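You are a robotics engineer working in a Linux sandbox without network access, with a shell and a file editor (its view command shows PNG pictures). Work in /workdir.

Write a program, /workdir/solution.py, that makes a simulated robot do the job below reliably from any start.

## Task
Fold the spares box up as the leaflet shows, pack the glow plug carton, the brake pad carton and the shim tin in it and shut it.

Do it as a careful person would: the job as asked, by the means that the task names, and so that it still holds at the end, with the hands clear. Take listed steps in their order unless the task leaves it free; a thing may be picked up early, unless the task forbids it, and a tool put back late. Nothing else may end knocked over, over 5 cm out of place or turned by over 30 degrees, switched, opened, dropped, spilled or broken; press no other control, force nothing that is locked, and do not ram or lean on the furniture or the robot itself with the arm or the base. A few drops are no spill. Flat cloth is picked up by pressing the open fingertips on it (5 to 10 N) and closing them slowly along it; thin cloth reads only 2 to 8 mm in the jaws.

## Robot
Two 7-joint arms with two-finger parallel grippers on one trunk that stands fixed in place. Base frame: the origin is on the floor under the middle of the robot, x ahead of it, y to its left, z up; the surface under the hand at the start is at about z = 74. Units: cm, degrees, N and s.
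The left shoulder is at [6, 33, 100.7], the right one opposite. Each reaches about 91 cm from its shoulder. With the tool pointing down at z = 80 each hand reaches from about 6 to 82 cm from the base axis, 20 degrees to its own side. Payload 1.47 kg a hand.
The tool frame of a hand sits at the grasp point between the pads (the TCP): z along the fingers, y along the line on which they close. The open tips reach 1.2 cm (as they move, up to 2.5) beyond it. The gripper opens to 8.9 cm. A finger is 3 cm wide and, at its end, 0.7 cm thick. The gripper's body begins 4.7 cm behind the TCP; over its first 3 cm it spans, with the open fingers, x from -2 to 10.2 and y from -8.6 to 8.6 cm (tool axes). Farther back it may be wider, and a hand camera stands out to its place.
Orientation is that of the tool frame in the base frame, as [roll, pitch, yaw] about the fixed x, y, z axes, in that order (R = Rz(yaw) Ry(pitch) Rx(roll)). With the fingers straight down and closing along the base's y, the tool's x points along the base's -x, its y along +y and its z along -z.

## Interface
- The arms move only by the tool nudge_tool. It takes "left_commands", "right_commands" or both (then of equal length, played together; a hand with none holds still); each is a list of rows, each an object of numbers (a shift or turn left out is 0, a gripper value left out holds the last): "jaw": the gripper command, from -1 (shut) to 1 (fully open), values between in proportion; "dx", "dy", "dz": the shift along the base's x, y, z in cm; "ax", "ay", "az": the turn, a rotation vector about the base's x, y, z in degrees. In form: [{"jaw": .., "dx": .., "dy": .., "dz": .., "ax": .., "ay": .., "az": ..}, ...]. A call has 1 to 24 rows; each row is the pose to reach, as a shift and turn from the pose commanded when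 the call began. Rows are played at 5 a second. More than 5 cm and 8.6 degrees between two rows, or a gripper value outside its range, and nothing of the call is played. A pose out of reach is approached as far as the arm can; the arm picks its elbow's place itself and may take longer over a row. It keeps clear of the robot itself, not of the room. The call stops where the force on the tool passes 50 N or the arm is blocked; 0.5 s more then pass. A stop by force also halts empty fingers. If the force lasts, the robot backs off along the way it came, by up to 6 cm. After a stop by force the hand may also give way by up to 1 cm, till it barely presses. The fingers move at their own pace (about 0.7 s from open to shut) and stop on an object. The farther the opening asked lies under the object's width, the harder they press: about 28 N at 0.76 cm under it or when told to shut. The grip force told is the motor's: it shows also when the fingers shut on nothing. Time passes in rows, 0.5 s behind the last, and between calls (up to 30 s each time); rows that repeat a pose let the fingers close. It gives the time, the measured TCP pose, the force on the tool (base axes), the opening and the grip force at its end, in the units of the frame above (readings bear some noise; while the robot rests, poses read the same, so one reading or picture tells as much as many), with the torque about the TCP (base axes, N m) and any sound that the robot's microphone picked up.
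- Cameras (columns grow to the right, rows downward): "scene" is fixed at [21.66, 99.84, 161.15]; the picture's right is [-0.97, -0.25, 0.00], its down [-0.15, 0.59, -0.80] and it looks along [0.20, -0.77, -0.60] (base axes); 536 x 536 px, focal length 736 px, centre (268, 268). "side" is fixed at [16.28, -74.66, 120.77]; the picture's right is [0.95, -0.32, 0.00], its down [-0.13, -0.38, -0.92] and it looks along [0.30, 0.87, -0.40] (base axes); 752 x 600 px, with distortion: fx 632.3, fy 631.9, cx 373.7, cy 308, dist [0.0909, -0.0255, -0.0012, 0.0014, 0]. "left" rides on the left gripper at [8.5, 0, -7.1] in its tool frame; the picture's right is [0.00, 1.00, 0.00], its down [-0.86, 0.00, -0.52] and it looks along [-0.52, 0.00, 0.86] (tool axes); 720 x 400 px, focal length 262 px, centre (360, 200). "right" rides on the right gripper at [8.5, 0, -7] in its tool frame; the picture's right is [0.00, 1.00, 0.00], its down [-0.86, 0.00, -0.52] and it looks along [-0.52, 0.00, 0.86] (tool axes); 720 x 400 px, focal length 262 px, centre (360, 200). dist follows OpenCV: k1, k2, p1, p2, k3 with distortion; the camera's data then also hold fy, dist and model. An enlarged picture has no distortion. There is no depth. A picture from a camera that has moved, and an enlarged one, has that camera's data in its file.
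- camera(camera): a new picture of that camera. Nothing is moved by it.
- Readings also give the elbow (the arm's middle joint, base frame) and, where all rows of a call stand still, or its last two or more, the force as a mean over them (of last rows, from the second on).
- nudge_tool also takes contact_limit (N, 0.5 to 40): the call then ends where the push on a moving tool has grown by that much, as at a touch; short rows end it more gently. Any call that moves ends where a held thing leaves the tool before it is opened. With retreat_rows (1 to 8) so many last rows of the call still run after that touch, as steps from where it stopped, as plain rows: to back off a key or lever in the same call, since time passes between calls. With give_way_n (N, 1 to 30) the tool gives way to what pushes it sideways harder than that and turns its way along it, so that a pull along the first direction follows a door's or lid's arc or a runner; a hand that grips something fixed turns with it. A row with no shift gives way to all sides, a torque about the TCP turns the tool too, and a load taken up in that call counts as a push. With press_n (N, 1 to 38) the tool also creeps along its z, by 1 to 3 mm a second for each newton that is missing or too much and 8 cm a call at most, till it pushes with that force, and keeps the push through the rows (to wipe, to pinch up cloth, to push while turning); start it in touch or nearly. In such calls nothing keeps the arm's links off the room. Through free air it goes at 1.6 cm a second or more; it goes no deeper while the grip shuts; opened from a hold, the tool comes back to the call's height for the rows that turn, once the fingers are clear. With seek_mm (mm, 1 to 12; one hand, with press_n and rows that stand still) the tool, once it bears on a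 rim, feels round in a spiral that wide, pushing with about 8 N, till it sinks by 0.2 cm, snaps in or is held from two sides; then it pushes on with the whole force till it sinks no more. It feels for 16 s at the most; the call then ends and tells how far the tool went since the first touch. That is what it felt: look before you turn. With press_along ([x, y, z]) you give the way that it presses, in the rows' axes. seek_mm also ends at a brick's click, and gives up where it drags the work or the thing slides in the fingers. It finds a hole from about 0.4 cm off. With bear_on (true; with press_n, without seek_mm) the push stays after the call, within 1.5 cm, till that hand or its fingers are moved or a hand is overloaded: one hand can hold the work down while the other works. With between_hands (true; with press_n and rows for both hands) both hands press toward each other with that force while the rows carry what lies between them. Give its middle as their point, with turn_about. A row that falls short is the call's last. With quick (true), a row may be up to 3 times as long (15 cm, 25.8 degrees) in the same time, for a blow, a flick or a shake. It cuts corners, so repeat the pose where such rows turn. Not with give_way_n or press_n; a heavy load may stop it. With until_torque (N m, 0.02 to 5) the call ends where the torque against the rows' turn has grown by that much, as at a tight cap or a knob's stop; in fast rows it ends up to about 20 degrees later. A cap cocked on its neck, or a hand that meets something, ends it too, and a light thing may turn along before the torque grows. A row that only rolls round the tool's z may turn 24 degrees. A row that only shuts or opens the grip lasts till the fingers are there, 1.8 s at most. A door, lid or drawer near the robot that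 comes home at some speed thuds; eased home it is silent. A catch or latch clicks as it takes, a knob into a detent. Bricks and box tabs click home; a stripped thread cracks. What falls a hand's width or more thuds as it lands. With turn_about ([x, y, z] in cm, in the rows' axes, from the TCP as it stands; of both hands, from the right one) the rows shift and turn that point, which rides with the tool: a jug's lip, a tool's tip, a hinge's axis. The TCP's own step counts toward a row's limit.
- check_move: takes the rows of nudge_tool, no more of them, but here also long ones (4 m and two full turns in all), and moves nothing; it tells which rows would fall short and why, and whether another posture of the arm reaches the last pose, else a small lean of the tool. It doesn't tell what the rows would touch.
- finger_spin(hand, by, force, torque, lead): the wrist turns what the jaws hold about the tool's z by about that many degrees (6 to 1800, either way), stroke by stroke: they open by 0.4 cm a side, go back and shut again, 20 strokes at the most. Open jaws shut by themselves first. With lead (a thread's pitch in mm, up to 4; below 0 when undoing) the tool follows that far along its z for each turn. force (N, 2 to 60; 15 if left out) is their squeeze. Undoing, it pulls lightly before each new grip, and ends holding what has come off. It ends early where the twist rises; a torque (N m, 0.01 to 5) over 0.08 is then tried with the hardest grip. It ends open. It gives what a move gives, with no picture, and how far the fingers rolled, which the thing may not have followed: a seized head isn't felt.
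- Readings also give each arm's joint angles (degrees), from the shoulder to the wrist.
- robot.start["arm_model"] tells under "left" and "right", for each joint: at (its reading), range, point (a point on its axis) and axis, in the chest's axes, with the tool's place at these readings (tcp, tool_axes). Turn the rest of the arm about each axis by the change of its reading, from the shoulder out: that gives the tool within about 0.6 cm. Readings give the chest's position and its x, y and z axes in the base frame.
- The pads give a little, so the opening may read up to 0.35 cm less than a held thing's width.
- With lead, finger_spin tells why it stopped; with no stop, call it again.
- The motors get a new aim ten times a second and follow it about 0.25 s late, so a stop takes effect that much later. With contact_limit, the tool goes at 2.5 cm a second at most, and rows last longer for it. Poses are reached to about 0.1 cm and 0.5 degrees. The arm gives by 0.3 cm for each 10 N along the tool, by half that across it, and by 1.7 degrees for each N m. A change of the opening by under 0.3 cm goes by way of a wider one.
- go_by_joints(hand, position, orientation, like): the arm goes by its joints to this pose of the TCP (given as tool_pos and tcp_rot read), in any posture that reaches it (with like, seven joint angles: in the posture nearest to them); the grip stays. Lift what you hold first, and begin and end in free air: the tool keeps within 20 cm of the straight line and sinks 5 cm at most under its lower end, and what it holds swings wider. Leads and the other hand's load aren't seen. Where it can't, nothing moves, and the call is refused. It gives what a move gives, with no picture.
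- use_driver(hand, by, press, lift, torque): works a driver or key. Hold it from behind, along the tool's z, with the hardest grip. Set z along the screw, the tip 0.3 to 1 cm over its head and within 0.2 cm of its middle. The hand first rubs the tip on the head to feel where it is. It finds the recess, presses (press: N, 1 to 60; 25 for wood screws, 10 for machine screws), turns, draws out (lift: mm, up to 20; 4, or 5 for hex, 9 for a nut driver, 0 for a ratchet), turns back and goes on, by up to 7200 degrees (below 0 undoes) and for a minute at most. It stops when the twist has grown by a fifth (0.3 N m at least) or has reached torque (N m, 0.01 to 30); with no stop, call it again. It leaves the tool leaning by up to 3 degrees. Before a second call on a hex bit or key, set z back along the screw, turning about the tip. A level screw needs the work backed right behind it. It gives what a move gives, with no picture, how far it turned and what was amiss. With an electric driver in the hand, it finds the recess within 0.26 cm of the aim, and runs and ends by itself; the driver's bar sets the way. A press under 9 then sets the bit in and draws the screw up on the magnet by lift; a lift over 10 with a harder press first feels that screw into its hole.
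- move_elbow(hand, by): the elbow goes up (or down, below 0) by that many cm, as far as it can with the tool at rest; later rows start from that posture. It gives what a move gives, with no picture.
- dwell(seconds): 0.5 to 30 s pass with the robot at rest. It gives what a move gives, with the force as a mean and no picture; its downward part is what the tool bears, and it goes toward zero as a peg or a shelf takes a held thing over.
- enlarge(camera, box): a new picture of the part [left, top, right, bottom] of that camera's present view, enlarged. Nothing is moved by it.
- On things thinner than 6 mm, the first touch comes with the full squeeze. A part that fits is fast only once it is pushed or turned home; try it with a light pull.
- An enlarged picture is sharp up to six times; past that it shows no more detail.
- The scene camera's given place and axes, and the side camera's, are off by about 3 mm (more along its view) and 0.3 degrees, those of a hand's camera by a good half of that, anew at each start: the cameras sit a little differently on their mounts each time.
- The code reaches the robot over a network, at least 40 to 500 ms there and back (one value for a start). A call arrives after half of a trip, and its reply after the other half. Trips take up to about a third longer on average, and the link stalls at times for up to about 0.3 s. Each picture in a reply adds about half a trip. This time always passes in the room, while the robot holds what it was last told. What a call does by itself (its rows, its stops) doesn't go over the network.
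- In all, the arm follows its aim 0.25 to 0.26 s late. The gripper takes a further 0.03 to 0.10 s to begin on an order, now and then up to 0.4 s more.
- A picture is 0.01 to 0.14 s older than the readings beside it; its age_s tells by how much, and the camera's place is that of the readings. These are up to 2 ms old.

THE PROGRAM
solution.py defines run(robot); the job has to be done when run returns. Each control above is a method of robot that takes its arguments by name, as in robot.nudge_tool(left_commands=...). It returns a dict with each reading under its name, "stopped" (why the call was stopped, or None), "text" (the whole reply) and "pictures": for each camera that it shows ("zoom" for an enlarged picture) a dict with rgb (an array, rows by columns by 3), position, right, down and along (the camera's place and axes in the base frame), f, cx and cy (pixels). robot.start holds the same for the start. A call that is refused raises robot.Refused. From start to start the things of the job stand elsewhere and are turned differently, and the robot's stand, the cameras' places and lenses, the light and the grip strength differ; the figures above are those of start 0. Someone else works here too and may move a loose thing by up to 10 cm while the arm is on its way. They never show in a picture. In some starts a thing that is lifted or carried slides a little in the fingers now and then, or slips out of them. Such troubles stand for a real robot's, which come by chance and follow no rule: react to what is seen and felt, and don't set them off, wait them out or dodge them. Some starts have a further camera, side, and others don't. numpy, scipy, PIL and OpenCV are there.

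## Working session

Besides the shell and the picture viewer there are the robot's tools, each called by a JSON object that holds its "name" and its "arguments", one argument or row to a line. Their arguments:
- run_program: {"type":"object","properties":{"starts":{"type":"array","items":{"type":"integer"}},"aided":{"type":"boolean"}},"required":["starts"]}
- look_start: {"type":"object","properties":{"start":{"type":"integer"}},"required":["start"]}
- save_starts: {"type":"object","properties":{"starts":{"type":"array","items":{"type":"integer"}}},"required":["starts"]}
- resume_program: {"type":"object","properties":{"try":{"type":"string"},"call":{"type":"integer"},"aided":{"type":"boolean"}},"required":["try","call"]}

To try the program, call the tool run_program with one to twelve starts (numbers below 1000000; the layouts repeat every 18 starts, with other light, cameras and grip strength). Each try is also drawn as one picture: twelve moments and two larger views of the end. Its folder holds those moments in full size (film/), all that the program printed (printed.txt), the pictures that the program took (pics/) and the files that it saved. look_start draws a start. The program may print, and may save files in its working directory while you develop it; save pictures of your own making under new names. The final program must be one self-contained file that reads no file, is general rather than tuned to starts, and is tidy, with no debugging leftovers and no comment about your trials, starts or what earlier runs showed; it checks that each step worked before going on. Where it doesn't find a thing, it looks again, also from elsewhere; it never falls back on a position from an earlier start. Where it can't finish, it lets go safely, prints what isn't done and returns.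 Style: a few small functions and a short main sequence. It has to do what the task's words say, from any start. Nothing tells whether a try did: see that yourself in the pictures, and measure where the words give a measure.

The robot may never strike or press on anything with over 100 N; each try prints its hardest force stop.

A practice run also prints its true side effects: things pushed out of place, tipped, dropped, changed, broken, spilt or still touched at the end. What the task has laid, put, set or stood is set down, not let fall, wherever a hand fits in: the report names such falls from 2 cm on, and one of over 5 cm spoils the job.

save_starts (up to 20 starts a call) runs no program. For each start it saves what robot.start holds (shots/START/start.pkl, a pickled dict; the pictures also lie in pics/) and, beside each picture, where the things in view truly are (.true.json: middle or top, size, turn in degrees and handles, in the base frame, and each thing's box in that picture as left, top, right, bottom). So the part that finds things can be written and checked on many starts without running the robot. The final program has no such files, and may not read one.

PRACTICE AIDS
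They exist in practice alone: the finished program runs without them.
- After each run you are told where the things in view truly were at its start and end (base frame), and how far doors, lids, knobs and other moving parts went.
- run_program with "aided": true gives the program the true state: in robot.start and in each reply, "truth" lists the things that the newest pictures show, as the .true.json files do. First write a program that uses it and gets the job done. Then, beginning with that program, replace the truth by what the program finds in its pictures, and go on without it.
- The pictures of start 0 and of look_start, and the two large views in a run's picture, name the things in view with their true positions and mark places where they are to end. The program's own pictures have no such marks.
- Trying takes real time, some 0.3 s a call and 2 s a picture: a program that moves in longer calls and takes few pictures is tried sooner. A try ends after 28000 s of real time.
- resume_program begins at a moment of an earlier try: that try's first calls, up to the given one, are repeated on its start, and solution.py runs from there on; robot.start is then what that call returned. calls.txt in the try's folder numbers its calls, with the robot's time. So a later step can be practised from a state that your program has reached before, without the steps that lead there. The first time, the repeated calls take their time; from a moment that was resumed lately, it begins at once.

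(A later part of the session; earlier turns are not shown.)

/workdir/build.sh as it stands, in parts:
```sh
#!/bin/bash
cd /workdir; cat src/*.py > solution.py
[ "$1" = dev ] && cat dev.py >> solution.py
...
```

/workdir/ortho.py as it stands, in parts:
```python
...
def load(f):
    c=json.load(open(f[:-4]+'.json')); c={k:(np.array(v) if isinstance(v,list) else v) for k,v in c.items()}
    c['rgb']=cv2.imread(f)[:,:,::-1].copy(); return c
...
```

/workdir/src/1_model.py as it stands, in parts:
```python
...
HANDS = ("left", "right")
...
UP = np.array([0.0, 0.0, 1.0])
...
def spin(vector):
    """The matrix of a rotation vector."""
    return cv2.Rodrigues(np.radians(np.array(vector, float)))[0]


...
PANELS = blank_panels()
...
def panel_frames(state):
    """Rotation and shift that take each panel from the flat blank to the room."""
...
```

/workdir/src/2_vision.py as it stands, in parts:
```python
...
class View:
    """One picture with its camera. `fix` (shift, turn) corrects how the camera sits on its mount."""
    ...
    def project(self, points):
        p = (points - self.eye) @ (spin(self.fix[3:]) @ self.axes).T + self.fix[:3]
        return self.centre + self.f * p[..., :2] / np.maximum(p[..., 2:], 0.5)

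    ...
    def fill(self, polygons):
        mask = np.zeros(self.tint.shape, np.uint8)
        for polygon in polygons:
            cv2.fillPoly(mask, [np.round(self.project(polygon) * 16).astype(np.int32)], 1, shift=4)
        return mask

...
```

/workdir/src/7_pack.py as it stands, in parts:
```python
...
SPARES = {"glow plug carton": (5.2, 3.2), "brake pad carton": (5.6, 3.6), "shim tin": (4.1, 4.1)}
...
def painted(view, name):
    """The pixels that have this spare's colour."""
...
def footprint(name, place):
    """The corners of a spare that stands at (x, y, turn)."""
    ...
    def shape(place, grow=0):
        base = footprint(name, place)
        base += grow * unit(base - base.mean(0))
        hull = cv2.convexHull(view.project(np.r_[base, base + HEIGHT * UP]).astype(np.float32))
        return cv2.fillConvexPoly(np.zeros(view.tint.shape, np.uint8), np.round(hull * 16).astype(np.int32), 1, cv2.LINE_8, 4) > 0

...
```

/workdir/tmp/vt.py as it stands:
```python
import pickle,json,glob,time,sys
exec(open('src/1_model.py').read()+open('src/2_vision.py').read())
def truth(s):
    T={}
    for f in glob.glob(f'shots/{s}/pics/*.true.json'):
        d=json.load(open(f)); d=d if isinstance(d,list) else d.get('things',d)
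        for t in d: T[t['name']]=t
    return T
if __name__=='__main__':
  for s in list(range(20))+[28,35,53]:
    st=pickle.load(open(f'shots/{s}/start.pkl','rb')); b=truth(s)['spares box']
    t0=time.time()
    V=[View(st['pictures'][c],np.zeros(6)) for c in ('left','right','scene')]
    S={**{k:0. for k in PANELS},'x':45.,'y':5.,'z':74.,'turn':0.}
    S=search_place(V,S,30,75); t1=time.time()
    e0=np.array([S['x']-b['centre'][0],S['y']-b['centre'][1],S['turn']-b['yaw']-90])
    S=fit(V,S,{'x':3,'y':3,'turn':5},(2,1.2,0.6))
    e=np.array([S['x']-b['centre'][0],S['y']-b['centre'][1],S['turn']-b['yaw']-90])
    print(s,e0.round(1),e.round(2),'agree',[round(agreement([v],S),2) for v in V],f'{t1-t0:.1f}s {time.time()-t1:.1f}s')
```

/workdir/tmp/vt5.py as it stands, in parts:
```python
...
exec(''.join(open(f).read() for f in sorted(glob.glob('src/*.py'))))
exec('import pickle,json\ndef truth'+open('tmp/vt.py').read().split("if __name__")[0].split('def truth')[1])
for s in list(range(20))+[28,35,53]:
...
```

View /workdir/runs/045_start0/film.png

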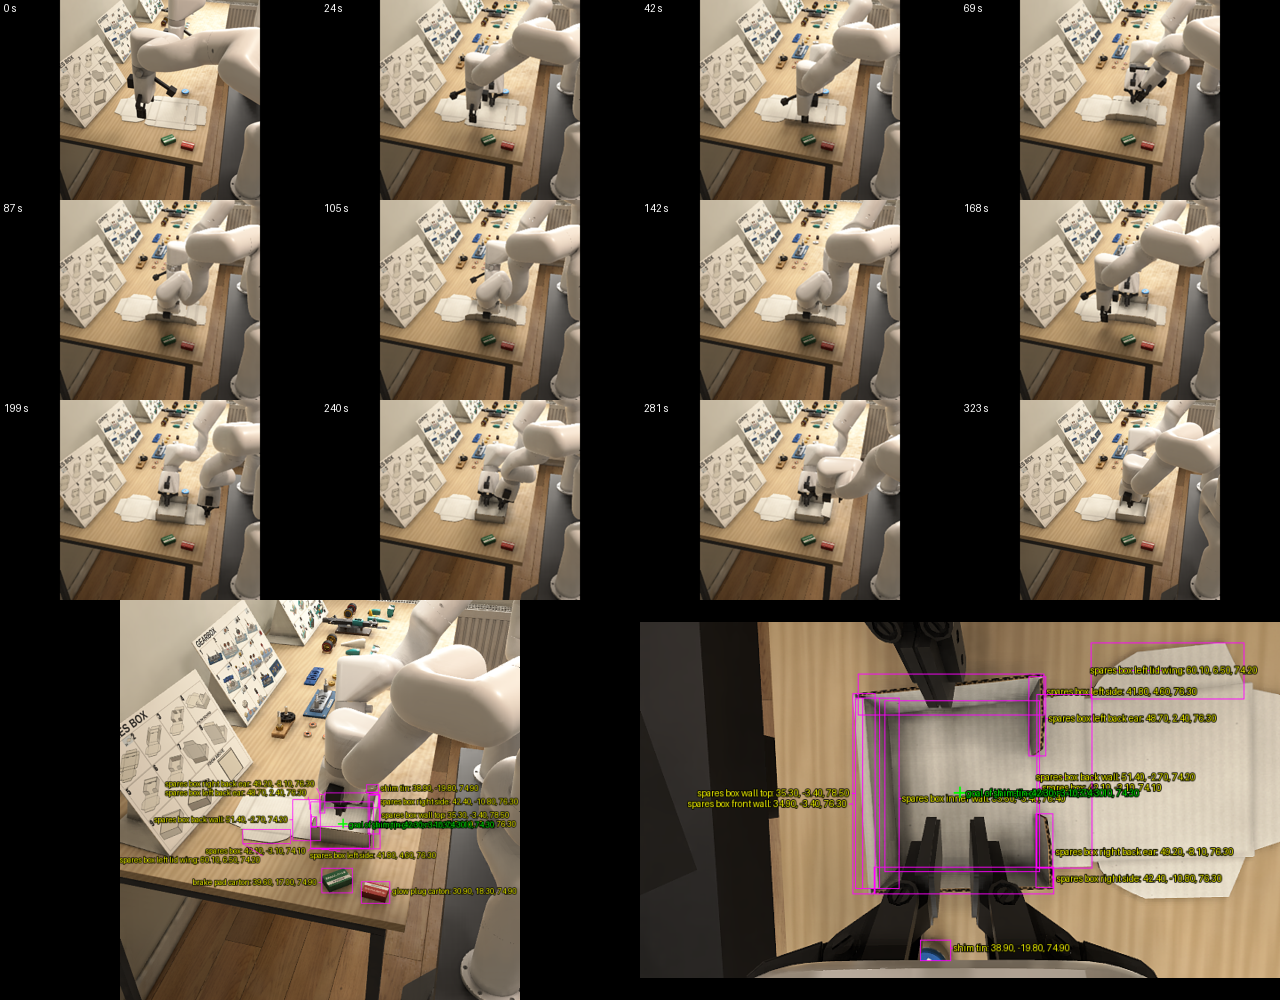

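```bash
cd /workdir && ls runs/045_start0/pics | wc -l; ls runs/045_start0/pics | head -20; head -20 runs/045_start0/calls.txt | cut -c1-200; ls -la --time-style=full-iso runs/045_start0 | head -50; nproc; df -h /workdir | tail -1; du -sh runs
```

```text
64
000_left.json
000_left.png
000_right.json
000_right.png
000_scene.json
000_scene.png
000_side.json
000_side.png
003_left.json
003_left.png
004_right.json
004_right.png
006_left.json
006_left.png
007_right.json
007_right.png
011_left.json
011_left.png
012_right.json
012_right.png
1 9.3 s nudge_tool
2 9.4 s camera
3 9.5 s camera
4 13.8 s nudge_tool
5 13.9 s camera
6 14.1 s camera
7 17.9 s nudge_tool
8 20.8 s nudge_tool
9 20.9 s camera
10 21.1 s camera
11 22.3 s nudge_tool
12 23.9 s nudge_tool
13 25.3 s nudge_tool
14 26.7 s nudge_tool
15 28.1 s nudge_tool
16 28.2 s camera
17 28.3 s camera
18 30.1 s nudge_tool
19 30.9 s nudge_tool
20 32.6 s nudge_tool
total 21704
drwxr-xr-x  4 agent agent    4096 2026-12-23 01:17:12.921908907 +0000 .
drwxr-xr-x 45 agent agent    4096 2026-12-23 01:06:40.125937326 +0000 ..
-rw-r--r--  1 agent agent    3495 1970-01-01 00:00:00.000000000 +0000 calls.txt
drwxr-xr-x  2 agent agent    4096 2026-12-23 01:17:12.909908908 +0000 film
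-rw-r--r--  1 agent agent 1249050 1970-01-01 00:00:00.000000000 +0000 film.png
-rw-r--r--  1 agent agent    9798 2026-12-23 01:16:53.861909763 +0000 log.txt
-rw-r--r--  1 agent agent 1736050 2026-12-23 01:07:16.703356843 +0000 look01.pkl
-rw-r--r--  1 agent agent 1736050 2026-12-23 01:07:32.499508800 +0000 look02.pkl
-rw-r--r--  1 agent agent 1736115 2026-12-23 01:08:40.308819028 +0000 look03.pkl
-rw-r--r--  1 agent agent 1736037 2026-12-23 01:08:52.933912712 +0000 look04.pkl
-rw-r--r--  1 agent agent 1736037 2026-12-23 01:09:05.021630734 +0000 look05.pkl
-rw-r--r--  1 agent agent 1736125 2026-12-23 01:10:19.526007649 +0000 look06.pkl
-rw-r--r--  1 agent agent 1736110 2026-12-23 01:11:13.465479149 +0000 look07.pkl
-rw-r--r--  1 agent agent 1736040 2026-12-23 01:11:25.195471646 +0000 look08.pkl
-rw-r--r--  1 agent agent 1736045 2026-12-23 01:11:36.870470994 +0000 look09.pkl
-rw-r--r--  1 agent agent 1736081 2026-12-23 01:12:18.613051117 +0000 look10.pkl
-rw-r--r--  1 agent agent 1736070 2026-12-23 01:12:58.194832671 +0000 look11.pkl
-rw-r--r--  1 agent agent 1736146 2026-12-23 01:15:31.275732798 +0000 look12.pkl
-rw-r--r--  1 agent agent    1007 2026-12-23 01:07:06.351448276 +0000 mark006_hold_down.pkl
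-rw-r--r--  1 agent agent    1011 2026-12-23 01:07:32.506760617 +0000 mark017_raise_side.pkl
-rw-r--r--  1 agent agent    1017 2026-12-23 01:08:41.818411031 +0000 mark035_hold_down.pkl
-rw-r--r--  1 agent agent    1021 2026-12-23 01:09:05.028288821 +0000 mark046_raise_side.pkl
-rw-r--r--  1 agent agent    1031 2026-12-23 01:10:19.533491584 +0000 mark064_fold_ears.pkl
-rw-r--r--  1 agent agent    1013 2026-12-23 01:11:15.357890425 +0000 mark078_hold_down.pkl
-rw-r--r--  1 agent agent    1017 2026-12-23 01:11:36.877733315 +0000 mark089_fold_ears.pkl
-rw-r--r--  1 agent agent    1003 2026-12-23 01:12:18.665751607 +0000 mark102_lock_front.pkl
-rw-r--r--  1 agent agent     978 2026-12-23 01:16:51.482182885 +0000 mark165_raise_back.pkl
drwxr-xr-x  2 agent agent    4096 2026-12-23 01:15:30.991327451 +0000 pics
-rw-r--r--  1 agent agent     769 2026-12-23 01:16:53.861909763 +0000 printed.txt
-rw-r--r--  1 agent agent   57920 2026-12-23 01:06:40.134235474 +0000 solution.py
2
/dev/vda        252G  1.9G   80G   3% /
392M	runs
```

```bash
cd /workdir && cat > tmp/crop_items.py <<'EOF'
import glob
exec(''.join(open(f).read() for f in sorted(glob.glob('src/*.py'))))
exec('import pickle,json\ndef truth'+open('tmp/vt.py').read().split("if __name__")[0].split('def truth')[1])
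tiles=[]
for s in list(range(20))+[28,35,53]:
    st=pickle.load(open(f'shots/{s}/start.pkl','rb')); T=truth(s)
    for c in HANDS:
        v=View(st['pictures'][c],np.zeros(6))
        for n in SPARES:
            t=T.get(n)
            if not t: continue
            px=v.project(np.array(t['centre']))
            if not(25<px[0]<695 and 25<px[1]<375): continue
            im=cv2.getRectSubPix(st['pictures'][c]['rgb'],(80,80),tuple(map(float,px)))
            m=cv2.getRectSubPix(painted(v,n)*255,(80,80),tuple(map(float,px)))
            im=np.ascontiguousarray(np.concatenate([im,np.repeat(m[...,None],3,2)],0))
            cv2.putText(im,f'{s}{c[0]}',(1,92),0,0.4,(255,255,0),1); tiles.append(im)
while len(tiles)%16: tiles.append(tiles[0]*0)
cv2.imwrite('tmp/a.png',np.concatenate([np.concatenate(tiles[i:i+16],1) for i in range(0,len(tiles),16)])[...,::-1])
EOF
python3 tmp/crop_items.py
```

```text
(no output)
```

View /workdir/tmp/a.png

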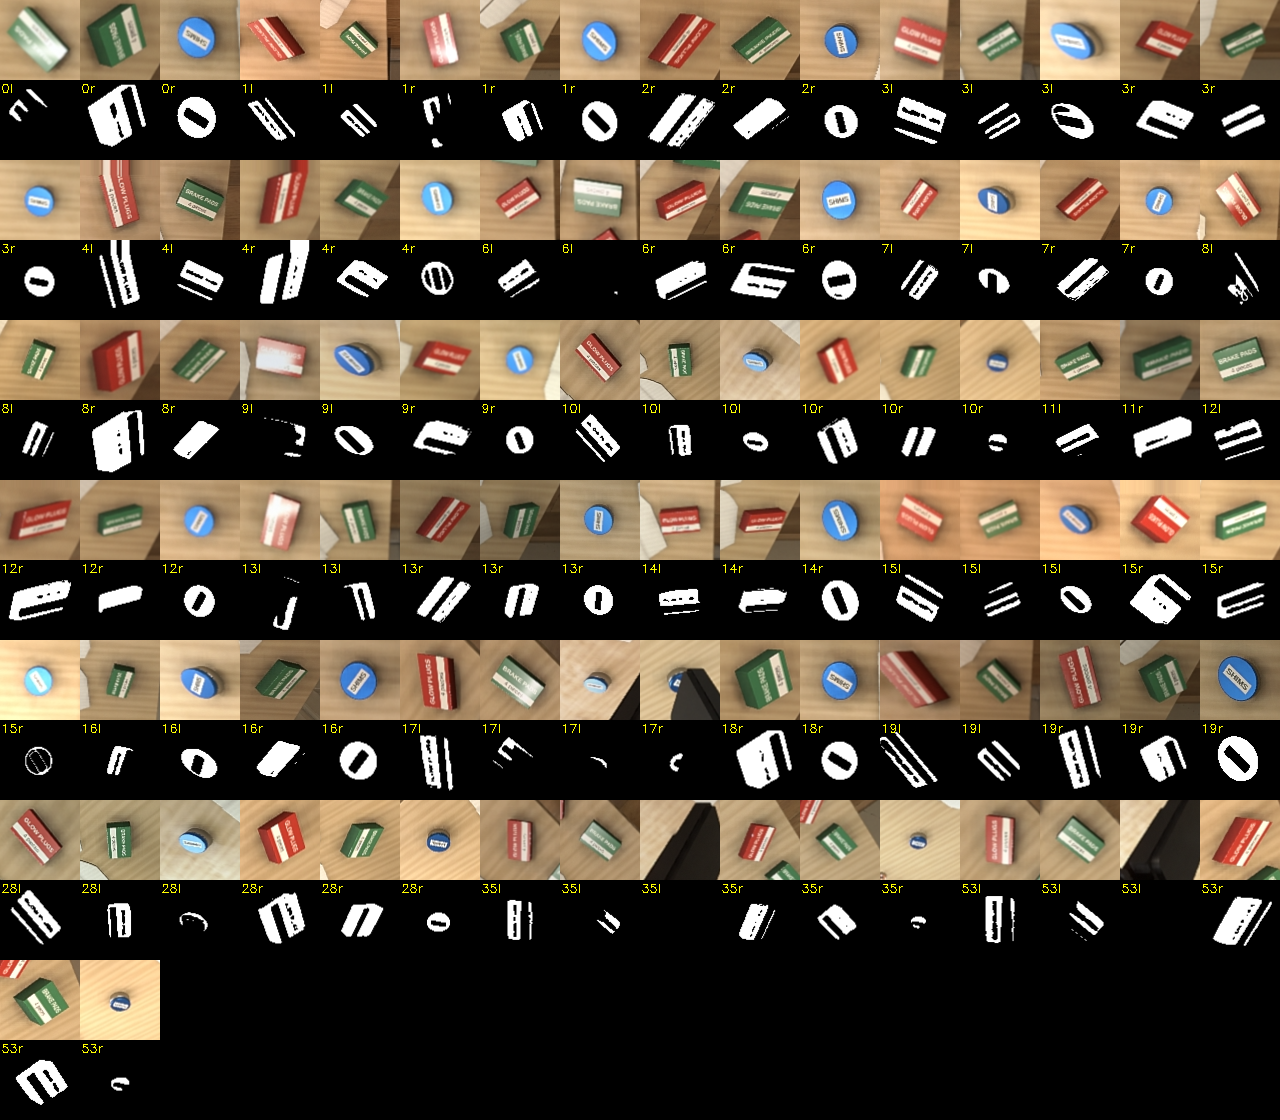

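```bash
cd /workdir && cat > tmp/hue.py <<'EOF'
import glob
exec(''.join(open(f).read() for f in sorted(glob.glob('src/*.py'))))
exec('import pickle,json\ndef truth'+open('tmp/vt.py').read().split("if __name__")[0].split('def truth')[1])
np.set_printoptions(precision=2,suppress=True,linewidth=200)
def hue(v): return np.log(v.rgb[..., ::2] + 6) - np.log(v.rgb[..., 1:2] + 6)
for f in sorted(glob.glob('runs/045_start0/look*.pkl'))[::2]:
    d=pickle.load(open(f,'rb')); o=[]
    for c,p,sp in d['pics']:
        v=View(p,d['fix'][c],sp); m=(v.shape(panel_frames(d['after']))>0)&(v.clear>0)
        o+=[c,np.median(hue(v)[m],0),np.median(v.rgb[m],0)]
    print(f[-10:],*o)
S=420; canvas=np.full((S*2,S*2,3),255,np.uint8); cols={'glow plug carton':(0,0,255),'brake pad carton':(0,160,0),'shim tin':(255,0,0)}
def dot(hs,col):
    for a,b in hs: 
        x,y=int(S+a*380),int(S-b*380)
        if 0<=x<2*S and 0<=y<2*S: canvas[y,x]=col
rng=np.random.default_rng(0); later=[]
for s in list(range(20))+[28,35,53]:
    st=pickle.load(open(f'shots/{s}/start.pkl','rb')); T=truth(s); b=T['spares box']
    state={**dict.fromkeys(PANELS,0.),'x':b['centre'][0],'y':b['centre'][1],'z':74,'turn':b['yaw']+90}
    for c in HANDS:
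        v=View(st['pictures'][c],np.zeros(6)); H=hue(v); sh=v.shape(panel_frames(state)); m=(cv2.erode(sh,np.ones((9,9)))>0)&(v.clear>0)
        if m.sum()<300: print(s,c,'no card'); continue
        g=np.median(H[m],0); H=H-g
        ring=(cv2.dilate(sh,np.ones((61,61)))>0)&(cv2.dilate(sh,np.ones((11,11)))==0)&(v.clear>0)
        dot(rng.choice(H[ring],300),(0,165,255)); dot(rng.choice(H[m],200),(120,120,120))
        for n in SPARES:
            t=T.get(n)
            if not t: continue
            mm=v.fill([footprint(n,(*t['centre'][:2],t['yaw']))+1.8*UP]); mm=(cv2.erode(mm,np.ones((5,5)))>0)&(v.clear>0)
            if mm.sum()>60: later.append((rng.choice(H[mm],150),cols[n]))
for a,c in later: dot(a,c)
for k in np.arange(-1,1.01,0.2):
    cv2.line(canvas,(int(S+k*380),S-4),(int(S+k*380),S+4),(0,0,0)); cv2.line(canvas,(S-4,int(S+k*380)),(S+4,int(S+k*380)),(0,0,0))
cv2.imwrite('tmp/a.png',canvas)
EOF
python3 tmp/hue.py
```

```text
look01.pkl left [ 0.04 -0.1 ] [234.33 223.77 202.48] right [ 0.06 -0.1 ] [212.74 200.66 180.7 ]
look03.pkl left [ 0.05 -0.1 ] [206.33 195.9  176.83] right [ 0.06 -0.1 ] [195.16 184.   165.41]
look05.pkl left [ 0.04 -0.1 ] [225.94 215.97 195.48] right [ 0.05 -0.1 ] [193.59 183.26 165.24]
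look07.pkl left [ 0.05 -0.1 ] [218.43 207.59 187.52] right [ 0.05 -0.1 ] [175.18 165.2  148.48]
look09.pkl left [ 0.05 -0.1 ] [217.   206.45 186.54] right [ 0.06 -0.1 ] [208.7  197.14 177.59]
look11.pkl left [ 0.05 -0.11] [169.4  160.5  144.01] right [ 0.06 -0.1 ] [178.25 167.5  150.03]
```

View /workdir/tmp/a.png

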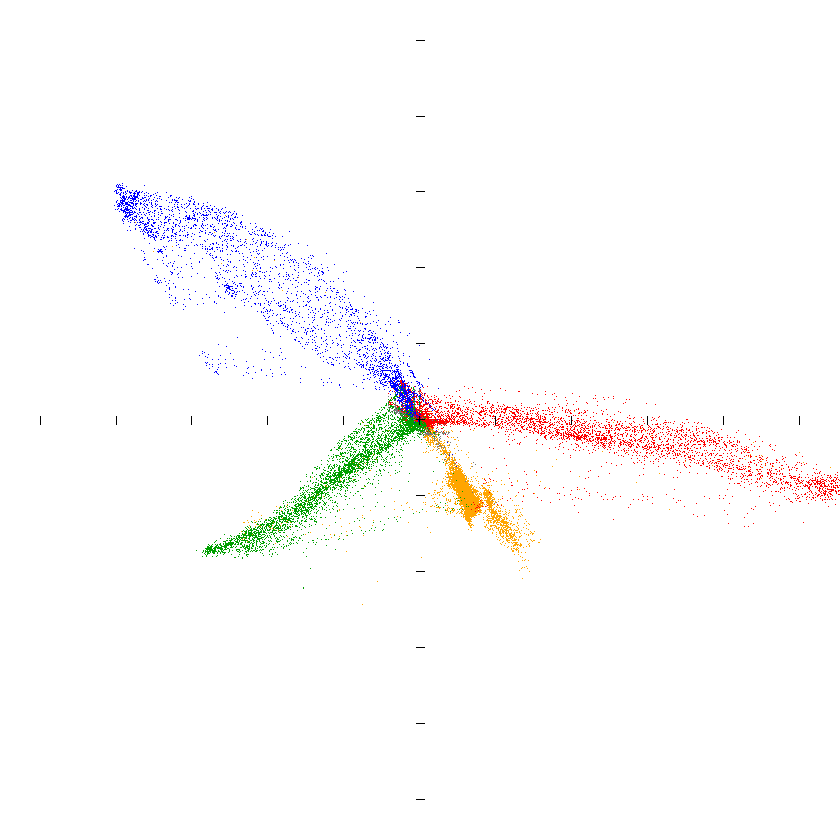

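```bash
cd /workdir && cat > tmp/lay2.py <<'EOF'
import glob
exec(''.join(open(f).read() for f in sorted(glob.glob('src/*.py'))))
exec('import pickle,json\ndef truth'+open('tmp/vt.py').read().split("if __name__")[0].split('def truth')[1])
for s in range(18):
    T=truth(s); b=T['spares box']; R=spin(UP*(b['yaw']+90)); o=f"{s:2d} box({b['centre'][0]:.0f},{b['centre'][1]:.0f},{b['yaw']+90:.0f}) "
    for n in SPARES:
        t=T.get(n)
        if t:
            p=(np.array(t['centre'])-b['centre'])@R; f=(footprint(n,(*t['centre'][:2],t['yaw']))-b['centre'])@R
            o+=f" {n[:4]} xy({t['centre'][0]:.0f},{t['centre'][1]:.0f}) uv({p[0]:.0f},{p[1]:.0f}) minv {abs(f[:,1]).min():.1f} |"
    print(o)
print(sorted({k for s in range(18) for k in truth(s) if not k.startswith('spares')}))
EOF
python3 tmp/lay2.py; cat tmp/vt.py
```

```text
 0 box(42,-3,4)  glow xy(31,18) uv(-10,22) minv 20.0 | brak xy(40,17) uv(-1,20) minv 17.0 | shim xy(39,-20) uv(-4,-17) minv 14.5 |
 1 box(36,22,-31)  glow xy(39,-4) uv(16,-21) minv 17.7 | brak xy(53,30) uv(11,16) minv 13.1 | shim xy(38,-13) uv(20,-28) minv 26.3 |
 2 box(44,-8,-20)  glow xy(39,12) uv(-12,17) minv 15.5 | brak xy(49,12) uv(-2,21) minv 18.4 | shim xy(44,-26) uv(6,-17) minv 15.2 |
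 3 box(45,-7,8)  glow xy(36,12) uv(-6,20) minv 17.2 | brak xy(54,11) uv(12,17) minv 13.9 | shim xy(41,-29) uv(-7,-21) minv 19.0 |
 4 box(50,3,18)  glow xy(33,18) uv(-11,19) minv 17.7 | brak xy(45,21) uv(1,19) minv 15.5 | shim xy(38,-29) uv(-21,-27) minv 24.6 |
 5 box(37,-3,2)  glow xy(25,14) uv(-11,18) minv 15.3 | brak xy(39,14) uv(3,18) minv 14.4 | shim xy(32,-28) uv(-5,-24) minv 22.0 |
 6 box(40,2,-23)  glow xy(46,20) uv(-1,19) minv 16.3 | brak xy(40,20) uv(-8,17) minv 13.5 | shim xy(36,-20) uv(5,-22) minv 19.5 |
 7 box(43,-8,-16)  glow xy(41,13) uv(-7,20) minv 17.7 | brak xy(24,13) uv(-24,16) minv 12.3 | shim xy(43,-28) uv(6,-19) minv 16.8 |
 8 box(44,-0,-32)  glow xy(37,20) uv(-17,13) minv 10.2 | brak xy(53,16) uv(-1,19) minv 16.5 | shim xy(33,-20) uv(1,-22) minv 20.3 |
 9 box(44,-2,-17)  glow xy(37,16) uv(-12,15) minv 12.3 | brak xy(25,17) uv(-24,12) minv 9.2 | shim xy(45,-20) uv(6,-17) minv 15.0 |
10 box(56,-4,35)  glow xy(38,8) uv(-8,19) minv 17.5 | brak xy(57,18) uv(13,17) minv 14.0 | shim xy(63,-24) uv(-5,-21) minv 18.5 |
11 box(36,14,-6)  glow xy(32,30) uv(-5,16) minv 12.7 | brak xy(57,29) uv(19,17) minv 13.4 | shim xy(41,-12) uv(8,-25) minv 23.2 |
12 box(38,3,-31)  glow xy(28,22) uv(-18,11) minv 8.4 | brak xy(46,22) uv(-3,20) minv 16.5 | shim xy(35,-18) uv(9,-20) minv 17.5 |
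13 box(45,-3,30)  glow xy(42,18) uv(8,20) minv 17.1 | brak xy(56,21) uv(21,15) minv 12.4 | shim xy(44,-24) uv(-11,-18) minv 16.1 |
14 box(40,2,16)  glow xy(55,20) uv(19,14) minv 11.0 | brak xy(29,20) uv(-6,21) minv 17.7 | shim xy(36,-22) uv(-11,-22) minv 20.0 |
15 box(42,-8,2)  glow xy(29,8) uv(-13,17) minv 13.9 | brak xy(39,11) uv(-2,19) minv 15.7 | shim xy(39,-27) uv(-4,-19) minv 16.5 |
16 box(49,-9,1)  glow xy(35,9) uv(-13,18) minv 14.8 | brak xy(65,8) uv(16,16) minv 13.9 | shim xy(47,-27) uv(-2,-19) minv 16.7 |
17 box(54,-4,47)  glow xy(40,11) uv(1,21) minv 17.8 | brak xy(46,18) uv(10,21) minv 18.9 | shim xy(80,-12) uv(12,-24) minv 21.8 |
['brake pad carton', 'geared output shaft', 'glow plug carton', 'input shaft', 'sealed bearing', 'shim tin']
import pickle,json,glob,time,sys
exec(open('src/1_model.py').read()+open('src/2_vision.py').read())
def truth(s):
    T={}
    for f in glob.glob(f'shots/{s}/pics/*.true.json'):
        d=json.load(open(f)); d=d if isinstance(d,list) else d.get('things',d)
        for t in d: T[t['name']]=t
    return T
if __name__=='__main__':
  for s in list(range(20))+[28,35,53]:
    st=pickle.load(open(f'shots/{s}/start.pkl','rb')); b=truth(s)['spares box']
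    t0=time.time()
    V=[View(st['pictures'][c],np.zeros(6)) for c in ('left','right','scene')]
    S={**{k:0. for k in PANELS},'x':45.,'y':5.,'z':74.,'turn':0.}
    S=search_place(V,S,30,75); t1=time.time()
    e0=np.array([S['x']-b['centre'][0],S['y']-b['centre'][1],S['turn']-b['yaw']-90])
    S=fit(V,S,{'x':3,'y':3,'turn':5},(2,1.2,0.6))
    e=np.array([S['x']-b['centre'][0],S['y']-b['centre'][1],S['turn']-b['yaw']-90])
    print(s,e0.round(1),e.round(2),'agree',[round(agreement([v],S),2) for v in V],f'{t1-t0:.1f}s {time.time()-t1:.1f}s')
```

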